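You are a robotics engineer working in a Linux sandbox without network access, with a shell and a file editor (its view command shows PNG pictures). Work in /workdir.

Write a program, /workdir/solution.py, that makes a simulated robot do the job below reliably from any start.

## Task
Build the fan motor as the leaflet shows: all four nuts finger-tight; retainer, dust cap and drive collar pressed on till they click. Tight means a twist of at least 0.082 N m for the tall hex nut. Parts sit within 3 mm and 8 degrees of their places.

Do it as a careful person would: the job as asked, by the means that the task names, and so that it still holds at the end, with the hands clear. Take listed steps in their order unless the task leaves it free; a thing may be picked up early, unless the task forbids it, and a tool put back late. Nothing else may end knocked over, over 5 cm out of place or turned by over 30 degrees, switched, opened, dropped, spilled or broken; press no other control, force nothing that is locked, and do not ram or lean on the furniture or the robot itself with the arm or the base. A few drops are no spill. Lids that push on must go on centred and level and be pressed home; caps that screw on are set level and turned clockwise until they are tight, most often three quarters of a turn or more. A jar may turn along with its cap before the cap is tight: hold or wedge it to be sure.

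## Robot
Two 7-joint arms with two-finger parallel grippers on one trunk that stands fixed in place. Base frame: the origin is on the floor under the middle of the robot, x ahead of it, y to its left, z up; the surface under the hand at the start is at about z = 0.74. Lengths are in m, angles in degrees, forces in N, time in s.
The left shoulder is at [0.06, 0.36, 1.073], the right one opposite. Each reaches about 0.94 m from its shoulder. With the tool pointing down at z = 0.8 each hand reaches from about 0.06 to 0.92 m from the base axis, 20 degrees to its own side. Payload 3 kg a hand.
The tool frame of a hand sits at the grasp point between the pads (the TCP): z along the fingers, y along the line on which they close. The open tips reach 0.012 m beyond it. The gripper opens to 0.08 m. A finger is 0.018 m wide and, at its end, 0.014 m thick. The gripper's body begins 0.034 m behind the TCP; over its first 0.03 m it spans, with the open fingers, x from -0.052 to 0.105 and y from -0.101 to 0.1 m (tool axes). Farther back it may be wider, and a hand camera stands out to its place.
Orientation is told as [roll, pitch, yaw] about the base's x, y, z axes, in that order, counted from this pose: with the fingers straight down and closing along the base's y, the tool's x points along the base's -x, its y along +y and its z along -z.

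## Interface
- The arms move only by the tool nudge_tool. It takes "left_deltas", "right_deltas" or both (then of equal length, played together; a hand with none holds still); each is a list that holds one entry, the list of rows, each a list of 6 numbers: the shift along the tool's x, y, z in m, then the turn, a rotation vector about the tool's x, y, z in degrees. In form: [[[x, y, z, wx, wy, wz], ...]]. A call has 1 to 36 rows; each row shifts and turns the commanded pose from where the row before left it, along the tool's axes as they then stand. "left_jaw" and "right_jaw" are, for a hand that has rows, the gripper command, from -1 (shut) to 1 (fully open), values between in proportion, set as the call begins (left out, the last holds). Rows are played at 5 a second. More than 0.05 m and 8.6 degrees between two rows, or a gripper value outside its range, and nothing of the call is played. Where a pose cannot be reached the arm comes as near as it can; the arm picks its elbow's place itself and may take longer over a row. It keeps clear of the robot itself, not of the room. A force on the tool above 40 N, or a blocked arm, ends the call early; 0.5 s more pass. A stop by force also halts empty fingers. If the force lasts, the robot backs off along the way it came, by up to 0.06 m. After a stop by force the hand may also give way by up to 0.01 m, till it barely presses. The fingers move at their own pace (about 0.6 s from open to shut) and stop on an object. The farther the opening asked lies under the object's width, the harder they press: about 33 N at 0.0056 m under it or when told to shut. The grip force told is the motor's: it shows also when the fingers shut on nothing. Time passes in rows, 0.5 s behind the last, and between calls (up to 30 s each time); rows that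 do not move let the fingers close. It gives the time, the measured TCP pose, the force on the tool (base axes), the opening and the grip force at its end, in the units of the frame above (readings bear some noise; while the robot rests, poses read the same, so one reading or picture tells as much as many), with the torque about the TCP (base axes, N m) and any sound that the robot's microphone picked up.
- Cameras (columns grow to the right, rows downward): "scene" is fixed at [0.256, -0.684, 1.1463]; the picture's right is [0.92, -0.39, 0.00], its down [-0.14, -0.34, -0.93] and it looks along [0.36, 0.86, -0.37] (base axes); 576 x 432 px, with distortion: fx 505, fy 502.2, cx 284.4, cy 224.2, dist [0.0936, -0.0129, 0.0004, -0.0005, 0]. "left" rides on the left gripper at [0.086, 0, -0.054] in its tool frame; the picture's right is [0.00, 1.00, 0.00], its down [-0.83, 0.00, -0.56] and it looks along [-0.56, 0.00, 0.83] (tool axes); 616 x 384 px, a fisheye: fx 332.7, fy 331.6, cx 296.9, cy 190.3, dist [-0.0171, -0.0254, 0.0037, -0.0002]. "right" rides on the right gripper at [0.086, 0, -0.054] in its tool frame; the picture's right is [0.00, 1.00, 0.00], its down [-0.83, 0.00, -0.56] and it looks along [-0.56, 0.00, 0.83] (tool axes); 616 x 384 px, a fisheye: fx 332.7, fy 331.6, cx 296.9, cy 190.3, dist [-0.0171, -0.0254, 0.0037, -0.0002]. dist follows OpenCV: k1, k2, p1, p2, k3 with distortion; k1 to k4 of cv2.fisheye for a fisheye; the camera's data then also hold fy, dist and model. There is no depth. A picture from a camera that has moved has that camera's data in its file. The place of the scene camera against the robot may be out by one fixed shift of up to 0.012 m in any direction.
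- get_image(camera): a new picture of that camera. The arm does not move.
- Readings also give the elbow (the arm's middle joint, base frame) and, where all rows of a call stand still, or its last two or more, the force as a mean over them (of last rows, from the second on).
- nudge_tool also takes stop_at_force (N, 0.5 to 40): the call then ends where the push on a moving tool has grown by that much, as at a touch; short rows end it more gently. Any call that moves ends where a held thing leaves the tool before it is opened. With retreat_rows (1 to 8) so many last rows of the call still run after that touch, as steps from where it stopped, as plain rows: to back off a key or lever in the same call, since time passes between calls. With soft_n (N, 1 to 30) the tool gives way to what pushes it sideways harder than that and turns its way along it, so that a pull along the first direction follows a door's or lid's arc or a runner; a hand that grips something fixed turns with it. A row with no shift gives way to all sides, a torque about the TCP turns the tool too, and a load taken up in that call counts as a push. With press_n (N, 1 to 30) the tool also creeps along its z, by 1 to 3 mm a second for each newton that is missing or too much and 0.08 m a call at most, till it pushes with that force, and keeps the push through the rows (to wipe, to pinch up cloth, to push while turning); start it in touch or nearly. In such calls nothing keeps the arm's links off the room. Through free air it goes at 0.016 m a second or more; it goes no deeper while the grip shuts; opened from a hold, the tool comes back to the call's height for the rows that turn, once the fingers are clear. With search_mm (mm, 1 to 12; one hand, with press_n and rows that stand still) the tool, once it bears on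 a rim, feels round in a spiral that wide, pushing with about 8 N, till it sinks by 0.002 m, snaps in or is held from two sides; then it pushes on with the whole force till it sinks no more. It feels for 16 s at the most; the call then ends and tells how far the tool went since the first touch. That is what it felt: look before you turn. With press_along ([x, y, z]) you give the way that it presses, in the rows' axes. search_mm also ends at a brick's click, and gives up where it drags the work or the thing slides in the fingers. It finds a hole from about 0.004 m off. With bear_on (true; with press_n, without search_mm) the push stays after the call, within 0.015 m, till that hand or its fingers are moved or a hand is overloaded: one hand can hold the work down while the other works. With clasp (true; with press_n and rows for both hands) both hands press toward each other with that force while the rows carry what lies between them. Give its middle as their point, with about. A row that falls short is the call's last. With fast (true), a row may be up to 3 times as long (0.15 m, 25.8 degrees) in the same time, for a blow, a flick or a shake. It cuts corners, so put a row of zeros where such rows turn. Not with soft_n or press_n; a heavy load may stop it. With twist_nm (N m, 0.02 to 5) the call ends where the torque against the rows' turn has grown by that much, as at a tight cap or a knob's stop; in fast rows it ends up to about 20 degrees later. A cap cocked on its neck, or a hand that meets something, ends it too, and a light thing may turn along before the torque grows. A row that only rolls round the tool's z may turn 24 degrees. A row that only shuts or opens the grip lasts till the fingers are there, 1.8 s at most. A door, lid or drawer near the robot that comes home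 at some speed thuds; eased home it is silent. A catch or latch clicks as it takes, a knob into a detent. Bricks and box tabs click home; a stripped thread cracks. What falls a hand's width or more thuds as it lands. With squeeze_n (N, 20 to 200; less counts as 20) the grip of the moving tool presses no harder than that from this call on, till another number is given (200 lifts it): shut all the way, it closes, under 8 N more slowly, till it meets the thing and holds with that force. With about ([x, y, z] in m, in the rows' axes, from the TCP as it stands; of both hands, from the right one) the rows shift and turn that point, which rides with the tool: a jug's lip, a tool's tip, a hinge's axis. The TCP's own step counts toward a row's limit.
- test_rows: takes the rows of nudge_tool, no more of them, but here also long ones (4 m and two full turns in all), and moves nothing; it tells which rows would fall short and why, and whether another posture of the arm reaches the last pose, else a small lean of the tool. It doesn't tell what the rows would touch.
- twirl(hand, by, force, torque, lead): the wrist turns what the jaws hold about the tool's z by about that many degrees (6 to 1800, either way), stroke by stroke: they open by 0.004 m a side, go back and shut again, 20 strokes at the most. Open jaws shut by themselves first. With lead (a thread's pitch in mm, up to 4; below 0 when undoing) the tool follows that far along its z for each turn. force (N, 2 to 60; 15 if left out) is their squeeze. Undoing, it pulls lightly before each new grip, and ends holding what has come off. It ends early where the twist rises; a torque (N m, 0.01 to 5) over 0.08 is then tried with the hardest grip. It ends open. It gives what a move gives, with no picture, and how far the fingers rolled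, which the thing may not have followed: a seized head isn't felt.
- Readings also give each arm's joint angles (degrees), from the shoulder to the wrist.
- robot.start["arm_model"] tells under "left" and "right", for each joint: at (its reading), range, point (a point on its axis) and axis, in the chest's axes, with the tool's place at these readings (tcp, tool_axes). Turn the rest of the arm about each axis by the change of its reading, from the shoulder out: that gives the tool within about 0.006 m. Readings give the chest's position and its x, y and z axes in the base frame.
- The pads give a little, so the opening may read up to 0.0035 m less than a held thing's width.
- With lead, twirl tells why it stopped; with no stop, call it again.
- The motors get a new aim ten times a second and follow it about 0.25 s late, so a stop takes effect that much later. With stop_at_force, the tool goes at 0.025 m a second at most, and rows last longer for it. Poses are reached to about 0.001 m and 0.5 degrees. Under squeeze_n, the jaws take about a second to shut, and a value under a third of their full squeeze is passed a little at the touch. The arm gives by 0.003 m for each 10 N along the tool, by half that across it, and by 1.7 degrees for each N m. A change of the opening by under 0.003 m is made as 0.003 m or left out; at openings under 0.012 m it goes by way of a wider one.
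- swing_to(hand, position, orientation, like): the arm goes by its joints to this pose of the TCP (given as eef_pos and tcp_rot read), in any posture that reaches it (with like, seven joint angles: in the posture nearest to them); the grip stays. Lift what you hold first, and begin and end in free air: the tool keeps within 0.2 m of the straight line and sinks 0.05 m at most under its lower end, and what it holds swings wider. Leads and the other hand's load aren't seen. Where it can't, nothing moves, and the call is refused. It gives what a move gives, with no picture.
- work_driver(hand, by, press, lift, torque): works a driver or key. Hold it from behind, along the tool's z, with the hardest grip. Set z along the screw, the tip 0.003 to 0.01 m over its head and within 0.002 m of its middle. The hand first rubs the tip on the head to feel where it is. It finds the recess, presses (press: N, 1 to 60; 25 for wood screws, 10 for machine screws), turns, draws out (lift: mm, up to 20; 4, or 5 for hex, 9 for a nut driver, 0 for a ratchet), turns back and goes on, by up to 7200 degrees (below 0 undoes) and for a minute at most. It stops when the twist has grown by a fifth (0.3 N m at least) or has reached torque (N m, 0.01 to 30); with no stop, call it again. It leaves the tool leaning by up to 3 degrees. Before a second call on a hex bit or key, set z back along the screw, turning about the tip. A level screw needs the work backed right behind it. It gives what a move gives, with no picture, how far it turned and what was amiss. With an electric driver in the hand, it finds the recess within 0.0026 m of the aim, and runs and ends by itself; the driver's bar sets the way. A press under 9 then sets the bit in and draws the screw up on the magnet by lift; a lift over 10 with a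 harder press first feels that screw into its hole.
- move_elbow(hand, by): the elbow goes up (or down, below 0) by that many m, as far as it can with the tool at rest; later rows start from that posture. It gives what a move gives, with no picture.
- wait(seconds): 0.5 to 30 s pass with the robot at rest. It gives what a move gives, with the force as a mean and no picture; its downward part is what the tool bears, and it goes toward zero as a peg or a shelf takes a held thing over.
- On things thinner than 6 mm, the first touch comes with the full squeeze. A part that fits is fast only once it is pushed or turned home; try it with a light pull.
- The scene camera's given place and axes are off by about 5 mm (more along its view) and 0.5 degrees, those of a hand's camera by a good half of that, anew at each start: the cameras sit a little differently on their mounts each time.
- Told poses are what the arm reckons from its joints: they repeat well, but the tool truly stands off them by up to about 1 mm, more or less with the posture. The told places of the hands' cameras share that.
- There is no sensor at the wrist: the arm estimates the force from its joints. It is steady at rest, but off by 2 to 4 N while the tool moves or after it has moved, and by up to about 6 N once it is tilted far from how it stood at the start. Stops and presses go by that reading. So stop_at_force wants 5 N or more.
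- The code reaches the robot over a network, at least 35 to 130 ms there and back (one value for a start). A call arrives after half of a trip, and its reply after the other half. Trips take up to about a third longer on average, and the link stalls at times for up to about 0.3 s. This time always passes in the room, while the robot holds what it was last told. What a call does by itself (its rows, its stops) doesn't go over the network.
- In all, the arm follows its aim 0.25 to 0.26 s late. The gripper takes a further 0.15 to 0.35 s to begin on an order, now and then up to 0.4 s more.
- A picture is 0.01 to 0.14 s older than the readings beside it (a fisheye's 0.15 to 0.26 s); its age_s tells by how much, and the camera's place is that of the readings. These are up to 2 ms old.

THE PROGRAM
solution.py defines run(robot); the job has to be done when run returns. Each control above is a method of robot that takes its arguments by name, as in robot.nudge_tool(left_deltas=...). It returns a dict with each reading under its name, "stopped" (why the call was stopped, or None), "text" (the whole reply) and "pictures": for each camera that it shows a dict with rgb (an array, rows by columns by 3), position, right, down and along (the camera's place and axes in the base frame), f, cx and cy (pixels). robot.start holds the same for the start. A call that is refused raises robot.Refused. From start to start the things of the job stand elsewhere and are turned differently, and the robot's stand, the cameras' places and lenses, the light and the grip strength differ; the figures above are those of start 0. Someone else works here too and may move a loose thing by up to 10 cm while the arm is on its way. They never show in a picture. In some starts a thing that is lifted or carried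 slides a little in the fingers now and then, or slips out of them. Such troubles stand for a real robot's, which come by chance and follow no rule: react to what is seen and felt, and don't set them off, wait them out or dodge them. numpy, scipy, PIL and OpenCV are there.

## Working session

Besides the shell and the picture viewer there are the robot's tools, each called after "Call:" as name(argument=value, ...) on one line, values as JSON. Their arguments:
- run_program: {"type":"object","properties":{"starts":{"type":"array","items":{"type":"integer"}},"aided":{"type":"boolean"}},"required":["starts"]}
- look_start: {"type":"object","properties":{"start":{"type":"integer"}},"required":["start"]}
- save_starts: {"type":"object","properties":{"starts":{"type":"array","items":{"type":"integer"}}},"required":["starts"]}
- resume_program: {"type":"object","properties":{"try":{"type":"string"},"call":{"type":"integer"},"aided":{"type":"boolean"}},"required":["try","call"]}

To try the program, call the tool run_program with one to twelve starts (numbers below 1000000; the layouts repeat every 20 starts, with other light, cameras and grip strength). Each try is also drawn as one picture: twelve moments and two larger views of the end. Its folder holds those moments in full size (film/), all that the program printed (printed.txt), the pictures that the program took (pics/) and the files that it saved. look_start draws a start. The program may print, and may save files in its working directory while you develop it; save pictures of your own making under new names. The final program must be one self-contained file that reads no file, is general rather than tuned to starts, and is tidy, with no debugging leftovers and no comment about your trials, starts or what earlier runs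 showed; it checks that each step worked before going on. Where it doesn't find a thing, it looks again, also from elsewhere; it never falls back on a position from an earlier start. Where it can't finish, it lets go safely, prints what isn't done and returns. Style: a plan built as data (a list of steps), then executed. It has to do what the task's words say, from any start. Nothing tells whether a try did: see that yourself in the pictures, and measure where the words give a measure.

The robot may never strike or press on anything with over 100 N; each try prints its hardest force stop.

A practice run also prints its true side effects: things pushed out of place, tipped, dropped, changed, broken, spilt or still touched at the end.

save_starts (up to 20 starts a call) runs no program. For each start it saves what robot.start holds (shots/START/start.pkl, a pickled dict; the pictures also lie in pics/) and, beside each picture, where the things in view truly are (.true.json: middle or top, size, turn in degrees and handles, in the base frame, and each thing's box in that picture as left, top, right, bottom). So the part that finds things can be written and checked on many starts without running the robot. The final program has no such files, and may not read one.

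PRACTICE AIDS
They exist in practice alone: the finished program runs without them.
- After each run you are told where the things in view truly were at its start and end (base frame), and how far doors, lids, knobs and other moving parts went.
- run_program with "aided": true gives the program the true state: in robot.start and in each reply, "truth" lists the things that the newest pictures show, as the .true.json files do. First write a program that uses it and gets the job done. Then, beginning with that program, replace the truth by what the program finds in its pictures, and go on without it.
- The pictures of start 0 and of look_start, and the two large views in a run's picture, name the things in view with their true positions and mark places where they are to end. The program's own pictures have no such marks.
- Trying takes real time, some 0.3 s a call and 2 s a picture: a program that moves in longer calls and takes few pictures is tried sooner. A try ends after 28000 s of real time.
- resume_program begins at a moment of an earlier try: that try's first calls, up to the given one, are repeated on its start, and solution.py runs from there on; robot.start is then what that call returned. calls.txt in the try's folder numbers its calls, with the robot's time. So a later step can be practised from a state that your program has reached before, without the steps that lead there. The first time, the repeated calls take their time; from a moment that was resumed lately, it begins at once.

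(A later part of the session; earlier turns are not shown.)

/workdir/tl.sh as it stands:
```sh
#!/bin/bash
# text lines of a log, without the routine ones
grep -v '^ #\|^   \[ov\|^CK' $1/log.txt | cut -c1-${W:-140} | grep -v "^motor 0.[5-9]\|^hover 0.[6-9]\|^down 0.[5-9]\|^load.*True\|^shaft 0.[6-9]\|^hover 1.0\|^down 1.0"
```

```bash
cd /workdir; sed -n '/^CHOICE retainer \[651.5   90.5/,/^PUT/p' runs/031_start22/log.txt | grep -v '^   \[ov' | head -26 | cut -c1-230 | tail -16; for k in 28 32; do echo == $k; ./tl.sh runs/031_start$k | sed -n '/STEP nut/,$p' | cut -c1-125 | grep -v '^inventory\|^stroke' | head -45; done
```

```text
down 0.64 [0.6  0.97 0.  ] [-0.7  -0.2  16.58]
 #284 l  [651.4, 91.7, 764.2] [-0.1, 0.0, 0.1] F [-0.8, -0.4, 2.9] Mz 0.16 o 28.5 31.5 {'left_jaw': -1.0} 
 #285 l  [650.9, 91.5, 803.6] [-0.1, 0.0, 0.1] F [0.2, 0.0, -0.4] Mz 0.03 o 28.5 31.0  
load retainer 0.73 slid 0.63 [-0.18 -0.14 16.58] opening 28.5 31.0 True
 #287 l  [651.0, 92.0, 855.7] [-0.1, 0.0, 0.1] F [1.8, 0.3, -0.5] Mz -0.04 o 28.5 31.2  
 #288 l  [677.6, -11.6, 855.2] [0.1, -0.2, 0.1] F [1.3, -0.2, 2.6] Mz -0.12 o 28.5 30.5  ['left hand out of reach, approached as far as the arm can: row 4 (row 4: joint 1 at its end (1 is at the shoulder); short by 0.01 m and 0.0 
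 #289 l  [677.7, -11.5, 855.6] [0.0, -0.2, 0.1] F [1.4, -0.2, 2.6] Mz -0.11 o 28.5 30.9  ['left hand out of reach, approached as far as the arm can: row 1 (row 1: joint 1 at its end (1 is at the shoulder); short by 0.02 m and 0.0 
 #290 l  [677.7, -11.6, 855.6] [0.0, -0.2, 0.1] F [1.3, -0.3, 2.6] Mz -0.11 o 28.5 30.9  ['left hand out of reach, approached as far as the arm can: row 1 (row 1: joint 1 at its end (1 is at the shoulder); short by 0.02 m and 0.0 
motor 0.88 [686.78 -50.64 747.22] -0.05
load retainer 0.73 slid 0.03 [-0.16 -0.14 16.58] opening 28.5 30.9 True
 #292 l  [677.7, -11.6, 855.6] [0.0, -0.2, 0.1] F [1.3, -0.2, 2.7] Mz -0.11 o 28.5 31.0  ['left hand out of reach, approached as far as the arm can: row 1 (row 1: joint 1 at its end (1 is at the shoulder); short by 0.02 m and 0.0 
 #293 l  [677.7, -11.6, 855.6] [0.0, -0.2, 0.1] F [1.3, -0.2, 2.7] Mz -0.12 o 28.5 30.4  ['left hand out of reach, approached as far as the arm can: row 1 (row 1: joint 1 at its end (1 is at the shoulder); short by 0.032 m and 0.0
 #294 l  [676.8, -11.3, 810.0] [0.0, -0.3, 0.0] F [-1.1, -1.4, 1.8] Mz 0.15 o 28.5 31.3 {'stop_at_force': 9} ['left hand out of reach, approached as far as the arm can: row 10 (row 10: joint 1, 2 at its end (1 is at the shoulder);
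motor 0.89 [686.23 -50.46 747.22] -0.06
load retainer 0.68 slid 0.01 [-0.18 -0.13 16.58] opening 28.5 31.3 True
 #296 l  [676.8, -11.1, 851.9] [0.0, -0.3, 0.1] F [1.2, -0.2, -2.0] Mz 0.11 o 28.5 30.5  
== 28
STEP nut 562 849.5 04:07:30
CHOICE nut [657.17  -4.96 753.64] 0 right [-40.  30.] False -0.8
down 0.09 [-1.27  2.13 -0.  ] [-2.72  0.32 16.74]
doubtful [('nut', [454.0, -339.0, 754.0], 0, 149, np.float64(0.78)), ('nut', [496.0, -254.0, 754.0], 0, -108, np.float64(0.6)
after [('nut', [496.0, -254.0, 754.0], 0, -146, np.float64(0.78)), ('nut', [454.0, -338.0, 754.0], 0, 146, np.float64(0.76))]
CHOICE nut [669.25  68.9  753.63] 0 left [20. 30.] False -1.9
PUT [651.5  170.5  753.63] 0 [21. 30.]
CHOICE nut [651.5  170.5  753.63] 0 left [22.  0.] True 0.0
PUT [671.5  150.5  753.63] 0 [ 0. -0.]
CHOICE nut [671.5  150.5  753.63] 0 left [0. 0.] True 0.0
PUT [631.5  170.5  753.63] 0 [-90.   1.]
CHOICE nut [631.5  170.5  753.63] 0 left [30.  0.] True 0.0
PUT [671.5  150.5  753.63] 0 [ 0. -0.]
CHOICE nut [671.5  150.5  753.63] 0 left [-1.  0.] True 0.0
PUT [631.5  170.5  753.63] 0 [-90.   0.]
CHOICE nut [631.5  170.5  753.63] 0 left [29.  0.] True 0.0
load nut 0.92 slid 1.27 [ 1.08  0.2  16.98] opening 11.5 32.5 False
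PUT [671.5  150.5  753.63] 0 [0. 0.]
CHOICE nut [671.5  150.5  753.63] 0 left [0. 0.] True 0.0
DROPPED nut [671.3 150.6 798.8] 0.0
find nut [0.28, 0.28] [22.93 23.32 65.69] 74.1
find nut [0.24, 0.24] [23.09 23.24 66.13] 72.6
doubtful [('nut', [454.0, -339.0, 754.0], 0, 125, np.float64(0.74)), ('nut', [845.0, 614.0, 746.0], 0, 45, np.float64(0.46))]
after [('nut', [454.0, -338.0, 754.0], 0, 62, np.float64(0.77))]
doubtful [('nut', [660.0, 152.0, 754.0], 90, -31, np.float64(0.46))]
after [('nut', [454.0, -338.0, 754.0], 0, 62, np.float64(0.77))]
doubtful [('nut', [623.0, 36.0, 754.0], 90, 20, np.float64(0.43))]
after [('nut', [454.0, -338.0, 754.0], 0, 62, np.float64(0.77)), ('nut', [624.0, 34.0, 754.0], 90, 20, np.float64(0.47))]
CHOICE nut [409.95   5.15 753.63] 0 left [18.  0.] True 0.0
PUT [591.5  190.5  753.63] 0 [45.  0.]
== 32
STEP nut 552 827.2 04:06:51
CHOICE nut [455.99  76.21 753.67] 0 left [-17.   0.] True 0.0
peck 75.6 [0 0] [-0.16  0.11 -4.71] [ 2.6  1.6 -1.7]
lowered [-0.06  0.01  5.64] [ 1.3  2.2 -0.1] True
find nut [0.36, 0.97] [22.94 23.5  70.72] -105.5
NUT 0 5.57 0.4 11
find nut [0.56, 0.96] [22.86 23.47 70.61] -106.3
NUT 1 5.46 1.2 11
find nut [0.58, 0.96] [22.95 23.48 69.12] -106.7
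NUT 12 3.97 1.7 11
find nut [0.92, 0.93] [22.87 23.65 67.58] -107.4
NUT 23 2.43 2.4 9
find nut [0.87, 0.87] [23.15 23.4  66.26] -105.1
NUT 32 1.11 -0.4 0
find nut [0.91, 0.91] [23.   23.32 65.83] -105.8
NUT 35 0.68 0.7 -3
TIGHT 37
find nut [0.91, 0.91] [23.03 23.27 65.3 ] -127.1
STEP nut 702 1081.1 04:22:23
CHOICE nut [ 674.11 -196.09  753.65] 0 right [63.  0.] True 0.0
peck 75.6 [0 0] [ 0.24 -0.1  -3.72] [ 0.1 -0.2  2.2]
lowered [-0.27 -0.39  5.23] [-1.4 -1.2  2.1] True
find nut [0.4, 0.97] [-23.06 -23.38  70.84] 75.5
NUT 0 5.69 0.1 11
find nut [0.37, 0.93] [-23.05 -23.27  70.62] 76.6
NUT 1 5.47 -0.9 11
find nut [0.51, 0.91] [-23.13 -23.48  69.38] 75.9
NUT 12 4.23 -0.3 11
find nut [0.43, 0.9] [-23.09 -23.4   67.85] 74.2
NUT 23 2.7 1.3 9
find nut [0.93, 0.93] [-23.03 -23.24  66.56] 75.7
NUT 32 1.41 -0.5 0
find nut [0.88, 0.88] [-23.11 -23.27  66.25] 75.1
NUT 35 1.1 -0.6 -3
TIGHT 37
find nut [0.48, 0.48] [-23.33 -23.25  66.44] 20.7
doubtful [('felt ring', [323.0, -157.0, 750.0], 38, 179, np.float64(0.91)), ('nut', [470.0, -389.0, 754.0], 0, 153, np.float6
after [('felt ring', [323.0, -157.0, 750.0], 36, 179, np.float64(0.79)), ('nut', [529.0, -384.0, 754.0], 0, -147, np.float64(
doubtful [('nut', [716.0, -195.0, 746.0], 0, -88, np.float64(0.42))]
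after [('felt ring', [323.0, -157.0, 750.0], 36, 179, np.float64(0.79)), ('nut', [529.0, -384.0, 754.0], 0, -147, np.float64(
CHOICE nut [ 529.44 -384.01  753.65] 0 right [-26.   0.] True 0.0
peck 75.6 [0 0] [0.77 0.18 1.59] [-4.  -2.3 17.7]
peck 75.6 [0.7 0. ] [0.87 0.58 1.39] [-1.9 -0.8 16. ]
peck 75.6 [-0.7  0. ] [-0.44  0.15  1.29] [-1.5 -2.4 13.7]
peck 75.6 [0.  0.7] [0.61 0.7  0.99] [-3.4 -2.4 12. ]
```

```bash
cd /workdir; grep -H 'DROPPED' runs/031_start*/log.txt | cut -c6-100; grep -c 'out of reach' runs/031_start*/log.txt | tr '\n' ' '; echo; grep -m1 'out of reach' runs/031_start22/log.txt | cut -c1-700;  sed -n '/^CHOICE nut \[651.5  170.5/,/^PUT/p' runs/031_start28/log.txt | grep -v '^   \[ov' | head -26 | cut -c1-330 | tail -12; sed -n 1,3p runs/031_start28/calls.txt
```

```text
031_start23/log.txt:DROPPED sleeve [530.4 131.4 803. ] 0.0
031_start28/log.txt:DROPPED nut [671.3 150.6 798.8] 0.0
031_start29/log.txt:DROPPED nut [564.8  66.3 891.4] 0.0
031_start31/log.txt:DROPPED felt ring [637.2 149.1 774.5] 19.0
031_start34/log.txt:DROPPED sleeve [ 483.9 -246.1  897.4] 0.0
031_start34/log.txt:DROPPED felt ring [631.3  52.2 835.2] 21.4
031_start35/log.txt:DROPPED bush [475.6 207.4 880. ] 0.0
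031_start38/log.txt:DROPPED sleeve [ 309.9 -135.   861.3] 0.0
031_start38/log.txt:DROPPED felt ring [564.  473.1 762.9] 21.6
031_start39/log.txt:DROPPED stator [583.1 145.3 865.4] 0.0
031_start39/log.txt:DROPPED sleeve [465.2  23.3 809.5] 0.0
031_start39/log.txt:DROPPED bell [627.2  -1.2 874.1] 0.0
031_start39/log.txt:DROPPED bell [636.5 149.9 872.6] 21.5
031_start39/log.txt:DROPPED nut [538.2 -66.3 891.6] 0.0
031_start39/log.txt:DROPPED nut [593.7  68.7 891.3] 0.0
031_start39/log.txt:DROPPED felt ring [422.1 206.9 761.8] 21.3
031_start39/log.txt:DROPPED collar [438.8 -88.1 888.9] 0.0
031_start39/log.txt:DROPPED collar [439.5 -87.9 889.5] 0.0
runs/031_start22/log.txt:39 runs/031_start23/log.txt:0 runs/031_start27/log.txt:0 runs/031_start28/log.txt:37 runs/031_start29/log.txt:0 runs/031_start31/log.txt:1 runs/031_start32/log.txt:0 runs/031_start34/log.txt:0 runs/031_start35/log.txt:2 runs/031_start37/log.txt:0 runs/031_start38/log.txt:10 runs/031_start39/log.txt:0 
 #288 l  [677.6, -11.6, 855.2] [0.1, -0.2, 0.1] F [1.3, -0.2, 2.6] Mz -0.12 o 28.5 30.5  ['left hand out of reach, approached as far as the arm can: row 4 (row 4: joint 1 at its end (1 is at the shoulder); short by 0.01 m and 0.0 degrees)']
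 #693 l  [613.1, 82.0, 890.6] [-0.1, 0.4, 70.6] F [0.2, 0.1, 0.7] Mz -0.1 o 11.5 31.9  ['left hand out of reach, approached as far as the arm can: row 8 (row 8: joint 1, 7 at its end (1 is at the shoulder); short by 0.009 m and 4.0 degrees)']
 #694 l  [612.0, 82.4, 890.5] [-0.1, 0.4, 71.1] F [0.3, 0.3, 1.3] Mz -0.09 o 11.5 32.1  ['left hand out of reach, approached as far as the arm can: row 1 (row 1: joint 1, 7 at its end (1 is at the shoulder); short by 0.01 m and 4.0 degrees)']
 #695 l  [612.0, 82.4, 890.4] [-0.1, 0.4, 71.1] F [0.3, 0.2, 1.4] Mz -0.08 o 11.5 32.2  ['left hand out of reach, approached as far as the arm can: row 1 (row 1: joint 1, 7 at its end (1 is at the shoulder); short by 0.01 m and 4.0 degrees)']
motor 0.73 [586.46  49.   747.44] 0.32
load nut 0.95 slid 0.08 [ 0.52  0.09 16.27] opening 11.5 32.2 True
 #697 l  [612.2, 82.5, 890.4] [0.3, 1.0, 71.6] F [0.6, 0.1, 0.2] Mz -0.13 o 11.5 32.0  ['left hand out of reach, approached as far as the arm can: row 1 (row 1: joint 1, 7 at its end (1 is at the shoulder); short by 0.011 m and 4.0 degrees)']
 #698 l  [612.1, 82.5, 890.4] [0.3, 1.0, 71.6] F [0.5, 0.2, 0.2] Mz -0.13 o 11.5 31.9  ['left hand out of reach, approached as far as the arm can: row 1 (row 1: joint 1, 7 at its end (1 is at the shoulder); short by 0.009 m and 3.0 degrees)']
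 #699 l  [612.0, 83.7, 882.0] [0.3, 0.9, 71.6] F [0.0, 0.5, 0.4] Mz -0.02 o 11.5 32.2 {'stop_at_force': 9} ['left hand out of reach, approached as far as the arm can: row 3 (row 3: joint 1, 7 at its end (1 is at the shoulder); short by 0.006 m and 1.0 degrees)']
motor 0.74 [586.76  49.   747.44] 0.39
load nut 0.95 slid 0.02 [ 0.51  0.1  16.28] opening 11.5 32.2 True
 #701 l  [611.8, 84.0, 886.8] [0.3, 1.0, 71.6] F [1.0, -0.2, 0.7] Mz -0.07 o 11.5 32.5  
PUT [671.5  150.5  753.63] 0 [ 0. -0.]
1 2.8 s nudge_tool
2 4.0 s nudge_tool
3 5.8 s nudge_tool
```

```bash
cd /workdir; for k in 27 29 31 34 35 37 38 39; do echo == $k; ./tl.sh runs/031_start$k | grep '^STEP\|^PUT\|^DROP\|^invent\|^peck\|^TIGHT\|^load\|^hover\|^down\|^REF' | awk '{ if($1=="STEP") printf "\n%s:", $2; else if($1=="peck") printf "."; else if($1=="TIGHT") printf " T%s", $2; else if($1=="hover"||$1=="down") printf " %s%s", $1, $2; else printf " %s", $1}' | grep -v '^[a-z]*:\.\{1,3\}$' | tr '\n' '|'; echo; done
```

```text
== 27
 inventory|bush: down0.21 inventory.|felt: load PUT load PUT.|nut:. T37|nut:. T37|nut:. T37|nut:. T37|bush: PUT....|
== 29
 inventory|rotor:.............. PUT...|nut: PUT.. T37|nut: down0.34 PUT. T37|nut:. T37 inventory............. PUT............. PUT............. PUT............. PUT DROPPED T1|nut: inventory PUT. T37|bush:....|cap: down0.48 PUT.|
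== 31
 inventory|felt:. DROPPED|nut: PUT. T37|nut:. T37|nut:. T37|nut: PUT. T37|
== 34
 inventory|stator: hover0.19 inventory.|sleeve: PUT.|sleeve: DROPPED inventory.|nut: PUT. T37|nut:. T37|nut: PUT. T37|nut:. T37|bush: PUT PUT..|felt:.. DROPPED|
== 35
 inventory|spacer: load PUT.|sleeve: PUT.|nut: PUT. T37|nut:. T37|nut:. T38|nut:. T37|bush: DROPPED inventory....|
== 37
 inventory|nut:. T37|nut:. T37|nut:. T37|nut: PUT. T37|bush:....|collar: PUT.|
== 38
 inventory|stator: hover0.25 inventory.|spacer: PUT.|sleeve: PUT.|sleeve: DROPPED|nut:. T37|nut:. T37|nut:. T37|nut: PUT. T37|bush:......|felt: DROPPED inventory..|
== 39
 inventory|stator: DROPPED inventory.|spacer: hover0.53 down0.21 inventory hover0.49 down0.13 inventory inventory PUT.|sleeve: DROPPED|sleeve: load PUT.|bell: DROPPED inventory DROPPED|nut: PUT. T37|nut:. T40|nut: PUT. T37|nut: DROPPED inventory hover0.59 PUT DROPPED inventory. T37|felt: DROPPED inventory PUT..|collar: DROPPED inventory DROPPED inventory.|
```

```bash
cd /workdir && ls && wc -l src/*.py && cat src/a_geometry.py src/b_shapes.py
```

```text
__pycache__
data.py
dev.py
devsol.py
ed1.py
ex.py
fit.py
lab.py
m1.py
m2.py
m3.py
m4.py
m5.py
m6.py
m7.py
m8.py
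m9.py
pics
rep.py
runs
shots
sl.sh
solution.py
src
src_030
start0
t1.py
t10.py
t11.py
t12.py
t13.py
t14.py
t15.py
t16.py
t2.py
t3.py
t4.py
t5.py
t6.py
t7.py
t8.py
t9.py
tl.sh
v
x.pkl
x.png
  182 src/a_geometry.py
   70 src/b_shapes.py
  160 src/c_vision.py
  145 src/d_hand.py
  198 src/e_bench.py
  108 src/f_room.py
  101 src/g_motor.py
  542 src/h_fitter.py
 1506 total
from collections import Counter
from contextlib import suppress
from dataclasses import dataclass
from functools import cached_property, lru_cache
from itertools import islice, product

import cv2
import numpy as np
from scipy.spatial.transform import Rotation

# ---------------------------------------------------------------- geometry (mm, degrees)

UP = np.array([0.0, 0.0, 1.0])
FINGERS_DOWN = np.diag([-1.0, 1.0, -1.0])


def vec(x=0.0, y=0.0, z=0.0):
    return np.array([x, y, z], float)


def unit(v):
    return v / (np.linalg.norm(v, axis=-1, keepdims=True) + 1e-12)


def turn(x=0.0, y=0.0, z=0.0):
    """The matrix of a rotation vector."""
    return Rotation.from_rotvec([x, y, z], degrees=True).as_matrix()


def rotvec(R):
    return Rotation.from_matrix(R).as_rotvec(degrees=True)


def wrap(angle, period=360.0):
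    return (angle + period / 2) % period - period / 2


def heading(v):
    return np.degrees(np.arctan2(v[1], v[0]))


def tool(yaw, lean=0.0):
    """Tool axes with the fingers down; a positive lean lifts the camera's side."""
    return turn(z=yaw) @ turn(y=lean) @ FINGERS_DOWN


class Pose:
    def __init__(self, p=(0, 0, 0), R=None):
        self.p = np.array(p, float)
        self.R = np.eye(3) if R is None else np.array(R, float)

    def __mul__(self, other):
        return Pose(self.out(other.p), self.R @ other.R)

    def inverse(self):
        return Pose(-self.R.T @ self.p, self.R.T)

    def out(self, points):
        return np.asarray(points, float) @ self.R.T + self.p

    def into(self, points):
        return (np.asarray(points, float) - self.p) @ self.R

    def moved(self, shift):
        return Pose(self.p + shift, self.R)

    @property
    def yaw(self):
        return heading(self.R[:, 1]) - 90

    @property
    def tilt(self):
        return np.degrees(np.arccos(np.clip(self.R[2, 2], -1, 1)))


def circle(radius, count, x=0.0, y=0.0):
    a = np.arange(count) * 2 * np.pi / count
    return np.c_[x + radius * np.cos(a), y + radius * np.sin(a)]


class Prism:
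    """A convex outline with round holes, drawn out from z0 to z1.

    `show` names the edges that a camera can rely on: t(op), b(ottom), s(ides), h(oles).
    """

    def __init__(self, outline, z0, z1, holes=(), show="tbsh"):
        self.outline, self.z0, self.z1, self.holes, self.show = np.array(outline, float), z0, z1, holes, show
        along = np.roll(self.outline, -1, 0) - self.outline
        self.normals = unit(np.c_[along[:, 1], -along[:, 0]])
        self.limits = (self.normals * self.outline).sum(1)
        loops = [(self.outline, z) for key, z in (("t", z1), ("b", z0)) if key in show]
        loops += [(circle(r, 24, x, y), z1) for x, y, r in holes if "h" in show]
        self.rim = [self._sample(*loop) for loop in loops]
        self.corners = np.vstack([np.c_[self.outline, np.full(len(self.outline), z)] for z in (z0, z1)])

    def moved(self, x, y, z, show):
        holes = [(a + x, b + y, r) for a, b, r in self.holes]
        return Prism(self.outline + (x, y), self.z0 + z, self.z1 + z, holes, self.show if show else "")

    @staticmethod
    def _sample(outline, z):
        """Points along a loop, each with its direction."""
        points, directions = [], []
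        for before, a, b in zip(np.roll(outline, 1, 0), outline, np.roll(outline, -1, 0)):
            length = np.linalg.norm(b - a)
            if length < 4:
                points.append(a)
                directions.append(b - before)
            else:
                count = int(max(5, length / 3))
                points += [a + (b - a) * (k + 1) / (count + 1) for k in range(count)]
                directions += [b - a] * count
        return np.c_[points, np.full(len(points), z), unit(np.array(directions)), np.zeros(len(points))]

    def edges(self, eye):
        """Rows of point and direction on the edges, as they lie for a camera at eye."""
        rows = list(self.rim)
        if "s" in self.show:
            middle, spokes = self.outline.mean(0) - eye[:2], self.outline - eye[:2]
            bearing = np.arctan2(middle[0] * spokes[:, 1] - middle[1] * spokes[:, 0], spokes @ middle)
            heights = np.linspace(self.z0, self.z1, int(np.clip((self.z1 - self.z0) / 1.5, 2, 16)) + 2)[1:-1]
            for corner in self.outline if len(self.outline) == 6 else self.outline[[bearing.argmin(), bearing.argmax()]]:
                rows.append(np.array([[*corner, z, 0, 0, 1] for z in heights]))
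        return rows

    def blocks(self, points, eye, skin=0.15):
        """Which of the lines from points to eye run through the solid."""
        ray = eye - points
        ray[np.abs(ray) < 1e-9] = 1e-9
        a, b = (self.z0 + skin - points[:, 2]) / ray[:, 2], (self.z1 - skin - points[:, 2]) / ray[:, 2]
        rate = ray[:, :2] @ self.normals.T
        cross = (self.limits - skin - points[:, :2] @ self.normals.T) / np.where(rate == 0, 1e-9, rate)
        enter = np.maximum(np.maximum(np.minimum(a, b), 0), np.where(rate < 0, cross, -1).max(1))
        leave = np.minimum(np.minimum(np.maximum(a, b), 1), np.where(rate >= 0, cross, 2).min(1))
        hit = leave > enter
        for x, y, r in self.holes:
            ends = [np.hypot(*(points[:, :2] + ray[:, :2] * t[:, None] - (x, y)).T) for t in (enter, leave)]
            hit &= np.maximum(*ends) > r + skin
        return hit


def tube(radius, z0, z1, bore=0.0, at=(0.0, 0.0), show="tbsh"):
    return Prism(circle(radius, 40, *at), z0, z1, [(*at, bore)] if bore else (), show)


def slab(half_x, half_y, corner, z0, z1, holes=(), show="tbsh"):
    arc = np.linspace(0, np.pi / 2, 5)
    outline = [(sx * (half_x - corner) + corner * np.cos(a + k * np.pi / 2),
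                sy * (half_y - corner) + corner * np.sin(a + k * np.pi / 2))
               for k, (sx, sy) in enumerate(((1, 1), (-1, 1), (-1, -1), (1, -1))) for a in arc]
    return Prism(outline, z0, z1, holes, show)


def box(x0, x1, y0, y1, z0, z1, show=""):
    (x0, x1), (y0, y1) = sorted((x0, x1)), sorted((y0, y1))
    return Prism([(x1, y1), (x0, y1), (x0, y0), (x1, y0)], z0, z1, show=show)


class Body:
    """Prisms at a pose."""

    def __init__(self, prisms, pose):
        self.prisms, self.pose = prisms, pose

    @property
    def corners(self):
        return self.pose.out(np.vstack([prism.corners for prism in self.prisms]))

    def hides(self, points, eye, skin=0.15):
        points, eye = self.pose.into(points), self.pose.into(eye)
        hidden = np.zeros(len(points), bool)
        for prism in self.prisms:
            hidden |= prism.blocks(points, eye, skin)
        return hidden

    def edges(self, eye):
        """The points and directions of the edges that the body doesn't hide itself."""
        rows = np.vstack([row for prism in self.prisms for row in prism.edges(self.pose.into(eye))])
        points = self.pose.out(rows[:, :3])
        seen = ~self.hides(points, eye)
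        return points[seen], rows[seen, 3:] @ self.pose.R.T
# ---------------------------------------------------------------- the parts of the motor, and the hand

STUD_PITCH, STUD_TOP, SHAFT_LENGTH = 23.2, 75.6, 106.1
STUDS = [(x * STUD_PITCH, y * STUD_PITCH) for x, y in ((1, 1), (-1, -1), (1, -1), (-1, 1))]
TIP = 12.0  # how far the fingertips reach beyond the TCP


@dataclass
class Kind:
    prisms: list        # its shape, with z up from its foot
    colour: tuple       # as View.colours tells it
    count: int
    width: float        # between the fingers
    middle: float       # the height of the middle of its bulk
    tips: float         # the height of the fingertips when it is held for fitting
    period: float = 0   # the turn after which it looks the same; 0 if it is round
    lying: float = 0    # its tilt when it has fallen over; 0 if it is too flat for that


def seat(floor):
    """The ring that holds a bush and its felt ring, on a plate whose top is at floor."""
    return [tube(14.9, floor, floor + 6.4, 12.3, show="b"), tube(12.3, floor, floor + 3.4, 7.3, show="")]


METAL, BLACK = (0.31, 0.15, 0.35), (0.29, 0.13, -0.8)
KINDS = {
    "base": Kind([slab(29.2, 58.3, 6.4, 0, 4.7, [(0, 47.1, 3.05), (0, -47.1, 3.05)], "th"), *seat(4.7),
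                  *[tube(5.8, 4.7, 23.2, at=at, show="ts") for at in STUDS],
                  *[tube(2.5, 23.2, STUD_TOP, at=at, show="") for at in STUDS]], METAL, 1, 58.4, 3, 1, 180),
    "stator": Kind([slab(29.15, 29.15, 6.2, 8.3, 25.8, [(*at, 2.7) for at in STUDS]),
                    tube(26, 25.8, 33.5, 17.5, show=""), tube(26, 0, 8.3, 17.5, show="")], BLACK, 1, 58.3, 25, 14, 90),
    "bell": Kind([slab(29.2, 29.2, 6.2, 0, 4.9, [(*at, 2.75) for at in STUDS], "tbh"), *seat(4.9)], METAL, 1, 58.4, 3, 0.5, 90),
    "rotor": Kind([tube(16.3, 20.5, 35.7), tube(4.0, 0, 20.5, show="s"), tube(3.95, 35.7, SHAFT_LENGTH, show="ts")],
                  METAL, 1, 8, 28, 85, lying=100),
    "retainer": Kind([tube(14.85, 0.3, 9.6, 5.05)], METAL, 1, 29.7, 5, 4),
    "cap": Kind([tube(14.85, 0.5, 9.6, 4.7)], (-0.25, 0.7, -0.1), 1, 29.7, 5, 4),
    "felt ring": Kind([tube(11.55, 0.5, 8.6, 7.3)], (0.33, 0.04, 0.55), 2, 23.2, 4.5, 3),
    "washer": Kind([tube(9.4, 0.3, 3.4, 4.7)], (1.02, 0.02, -0.15), 1, 18.8, 2, -1),
    "collar": Kind([tube(10.05, 0.4, 9.7, 4.1)], (0.86, -0.5, 0.05), 1, 19.9, 5, 3),
    "bush": Kind([tube(7.0, 0.4, 13.5, 4.1)], (0.56, -0.38, -0.1), 2, 14, 7, 8.3, lying=90),
    "spacer": Kind([tube(7.1, 0.4, 13.1, 4.1)], (0.31, 0.11, 0.5), 1, 14, 6.7, 5, lying=90),
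    "sleeve": Kind([tube(5.9, 0.4, 18.5, 2.75)], BLACK, 4, 11.8, 9.4, 9, lying=90),
    "nut": Kind([Prism(circle(7.05, 6), 0, 12.0, [(0, 0, 2.55)])], METAL, 4, 12.2, 6, 5, 60, lying=90),
}


class Part(Body):
    def __init__(self, name, pose):
        super().__init__(KINDS[name].prisms, pose)
        self.name, self.kind = name, KINDS[name]
        self.score = 1.0  # how well it fitted the pictures

    @property
    def middle(self):
        return self.pose.out([0, 0, self.kind.middle])

    @property
    def radius(self):
        return float(np.linalg.norm(self.prisms[0].outline, axis=1).max())

    def resting(self, spot, floor):
        """Its pose, turned as it is, with its middle over this spot and its lowest point on this floor."""
        return self.pose.moved([*(spot[:2] - self.middle[:2]), floor - min(self.corners[:, 2].min(), self.pose.p[2])])


def finger_shapes(opening):
    """The two fingers in tool axes."""
    gap = opening / 2
    return [shape for side in (-1, 1) for shape in (box(-9, 9, side * gap, side * (gap + 14.5), -10, TIP),
                                                    box(-10.5, 10.5, side * (gap + 4), side * (gap + 27), -36, -10))]
```

```bash
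cd /workdir && cat src/c_vision.py src/d_hand.py
```

```text
# ---------------------------------------------------------------- pictures, and fitting shapes to them

MAT_COLOUR = (-0.4, -0.25, 4.7)


def disc(radius):
    return cv2.getStructuringElement(cv2.MORPH_ELLIPSE, (2 * int(radius) + 1,) * 2)


class View:
    """A picture of a hand camera, placed by the hand's pose and the camera's mount."""

    def __init__(self, picture, hand):
        self.rgb, self.hand, self.tcp = picture["rgb"], hand, hand.pose
        self.focal = np.array([picture["f"], picture["fy"]], float)
        self.centre = np.array([picture["cx"], picture["cy"]], float)
        self.dist = np.array(picture["dist"], float)
        self.fingers = Body(finger_shapes(hand.opening), self.tcp)
        self.tones = cv2.GaussianBlur(np.sqrt(self.rgb.astype(np.float32) + 8), (0, 0), 0.7)

    @property
    def camera(self):
        return self.tcp * self.hand.mount

    @cached_property
    def colours(self):
        """Redness, blueness and lightness of each pixel, as logarithms and counted from the mat's."""
        red, green, blue = np.moveaxis(2 * np.log(self.tones), -1, 0)
        colours = np.dstack([red - green, blue - green, (red + green + blue) / 3])
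        mat = (colours[..., 0] < -0.2) & (colours[..., 1] < -0.05)
        return colours - (np.median(colours[mat], axis=0) if mat.mean() > 0.02 else np.float32(MAT_COLOUR))

    def project(self, points):
        local = self.camera.into(points)
        radius = np.hypot(local[..., 0], local[..., 1]) + 1e-9
        angle = np.minimum(np.arctan2(radius, local[..., 2]), 1.4)
        bent = angle * np.polyval([*self.dist[::-1], 1], angle ** 2)
        return local[..., :2] * (bent / radius)[..., None] * self.focal + self.centre

    def rays(self, pixels):
        flat = (np.asarray(pixels, float) - self.centre) / self.focal
        bent = np.linalg.norm(flat, axis=-1, keepdims=True) + 1e-9
        angle = bent
        for _ in range(8):
            angle = np.minimum(bent / np.polyval([*self.dist[::-1], 1], angle ** 2), 1.4)
        return np.concatenate([flat / bent * np.sin(angle), np.cos(angle)], -1) @ self.camera.R.T

    def on_level(self, pixels, z):
        rays, eye = self.rays(pixels), self.camera.p
        return eye + rays * (z - eye[2]) / np.minimum(rays[..., 2:], -0.05)

    def holds(self, pixels, border=4):
        size = np.array(self.rgb.shape[1::-1])
        inside = ((pixels > border) & (pixels < size - 1 - border)).all(-1)
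        return inside & (np.linalg.norm((pixels - self.centre) / self.focal, axis=-1) < 0.93)

    def shows(self, point):
        return self.holds(self.project(point), 25) and not self.fingers.hides(point[None], self.camera.p, -6)[0]

    def cover(self, bodies, margin=0):
        """An image that is 1 where these bodies show."""
        image = np.zeros(self.rgb.shape[:2], np.float32)
        for body in bodies:
            for prism in body.prisms:
                cv2.fillConvexPoly(image, cv2.convexHull(np.int32(np.round(self.project(body.pose.out(prism.corners))))), 1)
        return cv2.dilate(image, disc(margin))

    def outline(self, body, others=()):
        """The body's edge points in sight: in space, in the picture, and their normals there."""
        eye = self.camera.p
        points, directions = body.edges(eye)
        pixels = self.project(points)
        seen = self.holds(pixels)
        for other in (self.fingers, *others):
            seen &= ~other.hides(points, eye, skin=-0.4)
        along = unit(self.project(points + 0.1 * directions) - pixels)
        return points[seen], pixels[seen], np.c_[-along[:, 1], along[:, 0]][seen]

    def steps(self, pixels, normals):
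        """How sharply the colour changes across the normals at these pixels."""
        along = np.stack([-normals[..., 1], normals[..., 0]], -1)
        change = sum(sample(self.tones, pixels + k * along + normals / 2)
                     - sample(self.tones, pixels + k * along - normals / 2) for k in (-1, 0, 1))
        return np.linalg.norm(change, axis=-1) / 3

    def nearest_edges(self, pixels, normals, reach):
        """How far along each normal the likeliest edge lies, and how clear it is (0 to 1)."""
        offsets = np.arange(-reach, reach + 0.01, 0.25)
        steps = self.steps(pixels[:, None] + offsets[:, None] * normals[:, None], normals[:, None])
        left, middle, right = steps[:, :-2], steps[:, 1:-1], steps[:, 2:]
        peaks = middle * ((middle >= left) & (middle >= right))
        best = np.arange(len(pixels)), (peaks * np.exp(-(offsets[1:-1] / reach) ** 2)).argmax(1)
        fine = (left - right)[best] / np.minimum(2 * (left - 2 * middle + right)[best], -1e-6)
        return offsets[1:-1][best[1]] + 0.25 * np.clip(fine, -1, 1), np.clip((peaks[best] - 0.1) / 0.4, 0, 1)


def sample(image, pixels):
    grid = pixels.reshape(len(pixels), -1, 2).astype(np.float32)
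    values = cv2.remap(image, grid[..., 0], grid[..., 1], cv2.INTER_LINEAR, borderMode=cv2.BORDER_REPLICATE)
    return values.reshape(pixels.shape[:-1] + image.shape[2:])


def sweep(views, body, shifts, others=()):
    """Move the body by the one of these shifts that lays its edges best on the pictures' edges."""
    total, count = np.zeros(len(shifts)), 1
    for view in views:
        points, _, normals = view.outline(body, others)
        if len(points):
            every = len(points) // 120 + 1
            points, normals = points[::every], normals[::every]
            pixels = view.project(shifts[:, None] + points)
            steps = view.steps(pixels, normals[None])
            total += (steps / (steps + 0.4)).sum(1)
            count += len(points)
    body.pose = body.pose.moved(shifts[total.argmax()])
    return total.max() / count


def grid(reach, step, first=(1, 0, 0), second=(0, 1, 0)):
    ticks = np.arange(-round(reach / step), round(reach / step) + 1) * step
    return np.array([a * np.array(first) + b * np.array(second) for a in ticks for b in ticks], float)


def fit(views, body, sigma, others=(), reaches=(4, 3, 2, 1.5), axes=np.eye(3), guess=None, mount=None):
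    """Bring the body's edges onto the pictures' edges; give the share of them that is met.

    sigma tells how far the pose may stray from guess: three shifts, then three turns, in `axes`.
    With mount (six such figures), the mount of the views' camera is fitted too.
    """
    guess, hand, share = guess or body.pose, views[0].hand, 0.0
    stiffness = 0.6 / np.r_[sigma, mount if mount else []]
    for reach in reaches:
        slopes, misses, clear = [], [], []
        for view in views:
            points, pixels, normals = view.outline(body, others)
            if not len(points):
                continue
            miss, weight = view.nearest_edges(pixels, normals, reach + 0.25)
            pull = np.stack([((view.project(points + 0.01 * e) - pixels) * normals).sum(1) / 0.01 for e in np.eye(3)], 1)
            columns = [pull @ axes, np.radians(np.cross(points - body.pose.p, pull)) @ axes]
            if mount:
                columns += [-pull @ view.tcp.R, -np.radians(np.cross(points - view.camera.p, pull)) @ view.tcp.R]
            slopes.append(np.hstack(columns))
            misses.append(miss)
            clear.append(weight)
        if not slopes:
            return 0.0
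        slopes, misses, clear = np.vstack(slopes), np.concatenate(misses), np.concatenate(clear)
        strayed = np.r_[(body.pose.p - guess.p) @ axes, rotvec(body.pose.R @ guess.R.T) @ axes]
        if mount:
            strayed = np.r_[strayed, hand.mount.p - hand.told_mount.p, rotvec(hand.mount.R @ hand.told_mount.R.T)]
        step = np.zeros(len(strayed))
        for _ in range(8):
            weighted = slopes.T * (clear / (1 + ((misses - slopes @ step) / (reach / 3)) ** 2))
            step = np.linalg.solve(weighted @ slopes + np.diag(stiffness ** 2), weighted @ misses - stiffness ** 2 * strayed)
        body.pose = Pose(body.pose.p + axes @ step[:3], turn(*axes @ step[3:6]) @ body.pose.R)
        if mount:
            hand.mount = Pose(hand.mount.p + step[6:9], turn(*step[9:]) @ hand.mount.R)
        share = float(np.mean(np.minimum(2 * clear, 1) * (np.abs(misses - slopes @ step) < 0.8)))
    return share
# ---------------------------------------------------------------- one arm with its gripper and camera

class Trouble(Exception):
    """The job can't go on."""


class Dropped(Trouble):
    """The part that a hand held is gone from its fingers."""


class Hand:
    MAX_ROWS = 36
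    STILL = [[0.0] * 6]

    def __init__(self, robot, name):
        self.robot, self.name, self.reply = robot, name, robot.start
        self.side = 1 if name == "left" else -1
        self.shoulder = 1000 * np.array(robot.start["chest position"]) + vec(60, 360 * self.side)
        self.home = Pose(self.shoulder + vec(340, 110 * self.side, -70), tool(0))
        self.aim = self.pose
        self.load, self.width = None, 0.0  # the part that it holds, with its pose in tool axes, and its width
        self.origin = None  # the hand's pose and the part's, where that was taken
        self.steady = self.clicked = False  # whether the load has kept its place, and whether a click was heard
        picture = robot.start["pictures"][name]
        axes = Rotation.from_matrix(np.c_[picture["right"], picture["down"], picture["along"]]).as_matrix()
        self.told_mount = self.pose.inverse() * Pose(1000 * np.array(picture["position"]), axes)
        self.mount = self.told_mount

    def read(self, what):
        return np.array(self.reply[f"{self.name}_{what}"], float)

    @property
    def pose(self):
        R = Rotation.from_euler("xyz", self.read("tcp_rot"), degrees=True).as_matrix()
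        return Pose(1000 * self.read("eef_pos"), R @ FINGERS_DOWN)

    @property
    def opening(self):
        return 1000 * float(self.read("opening"))

    @property
    def force(self):
        return self.read("contact_force")

    @property
    def carried(self):
        """The load, where it is now."""
        return Part(self.load.name, self.pose * self.load.pose)

    @property
    def carrying(self):
        return [self.carried] if self.load else []

    def easiest_yaw(self, point):
        """The yaw at which the wrist is in the middle of its range."""
        return heading(point - self.shoulder) - 45 * self.side

    def angles(self, pose):
        """The yaw, counted the way the wrist can turn, and the lean."""
        easiest = self.easiest_yaw(pose.p)
        return easiest + wrap(pose.yaw - easiest), np.degrees(np.arctan2(pose.R[2, 0], -pose.R[2, 2]))

    def stretch(self, pose):
        return np.linalg.norm(pose.out([0, 0, -210]) - self.shoulder)

    def may_reach(self, pose, stretch=795, twist=158):
        return self.stretch(pose) < stretch and abs(self.angles(pose)[0] - self.easiest_yaw(pose.p)) < twist

    def between(self, start, goal, share):
        yaw, lean = (1 - share) * np.array(self.angles(start)) + share * np.array(self.angles(goal))
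        return Pose(start.p + share * (goal.p - start.p), tool(yaw, lean))

    def reaches(self, pose):
        """Whether the arm can come to this pose from where it is."""
        above = pose.moved(vec(z=60))
        path = [self.aim, *(self.between(self.aim, above, share) for share in np.linspace(0, 1, 9)[1:]), pose]
        rows = [row for start, goal in zip(path, path[1:]) for row in self.rows(start, goal, 1000, 90)]
        return "every row is in reach" in self.robot.test_rows(**{f"{self.name}_deltas": [rows]})["text"]

    @staticmethod
    def rows(start, goal, pace, swing=8):
        """Even steps from start to goal, as nudge_tool takes them."""
        shift, spin = goal.p - start.p, rotvec(start.R.T @ goal.R)
        count = int(max(1, np.ceil(np.linalg.norm(shift) / pace), np.ceil(np.linalg.norm(spin) / swing)))
        return [[*map(float, shift @ start.R @ turn(*spin * k / count) / count / 1000), *map(float, spin / count)]
                for k in range(count)]

    def play(self, rows, opening=None, **options):
        """Play rows till they end or something stops them; tell whether they ended."""
        if opening is not None:
            options[f"{self.name}_jaw"] = float(np.clip(opening / 40 - 1, -1, 1))
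        for first in range(0, len(rows), self.MAX_ROWS):
            self.reply = self.robot.nudge_tool(**{f"{self.name}_deltas": [rows[first:first + self.MAX_ROWS]]}, **options)
            self.clicked |= "snap" in str(self.reply.get("heard"))
            if self.load and (self.opening < self.width - 4 or "left the tool" in str(self.reply["stopped"])):
                self.lose_load()
            if self.reply["stopped"]:
                return False
        return True

    def lose_load(self):
        name, self.load, self.aim = self.load.name, None, self.pose
        log('DROPPED', name, self.pose.p, self.opening)  #DBG
        self.jaws(min(80, self.width + 7))
        raise Dropped(f"the {name} slipped from the {self.name} hand")

    def go(self, *goals, pace=35.0, rest=0, **options):
        """Pass through the goals at pace mm a row, then stand still for `rest` rows."""
        rows = [row for start, goal in zip((self.aim, *goals), goals) for row in self.rows(start, goal, pace)]
        ended = self.play(rows + self.STILL * rest, **options)
        self.aim = goals[-1] if goals else self.aim
        if not ended or "out of reach" in self.reply["text"]:
            self.take_stock()
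        return ended

    def take_stock(self):
        """Count the next move from where the tool is, rather than from where it was sent."""
        strayed = np.linalg.norm(rotvec(self.pose.R @ self.aim.R.T)) > 0.7
        self.aim = Pose(self.pose.p, self.pose.R if strayed else self.aim.R)

    def shift(self, offset, **options):
        return self.go(self.aim.moved(offset), **options)

    def roll(self, angle, wait=0, **options):
        """Turn about the tool's z, clockwise from above, after standing still for `wait` rows."""
        count = int(abs(angle) / 20.5) + 1
        self.play(self.STILL * wait + [[0, 0, 0, 0, 0, float(angle) / count]] * count, **options)
        self.aim = Pose(self.aim.p, self.aim.R @ turn(z=angle))

    def settle(self, goal, tolerance=0.25, tries=3):
        """Come to a goal close by exactly. The joints stick, so each correction starts with a little hop."""
        aim = goal
        for _ in range(tries):
            self.go(aim.moved(vec(z=2.5)), aim, rest=2)
            miss, twist = goal.p - self.pose.p, wrap(goal.yaw - self.pose.yaw)
            if np.linalg.norm(miss[:2]) < tolerance and abs(miss[2]) < 0.9 and abs(twist) < 1.2 * tolerance:
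                break
            aim = Pose(self.aim.p + 0.8 * miss, turn(z=0.8 * twist) @ self.aim.R)
        self.aim = Pose(goal.p, turn(z=goal.yaw - self.aim.yaw) @ self.aim.R)

    def jaws(self, opening):
        self.go(rest=5, opening=opening)

    def look(self):
        return View(self.robot.get_image(camera=self.name)["pictures"][self.name], self)
```

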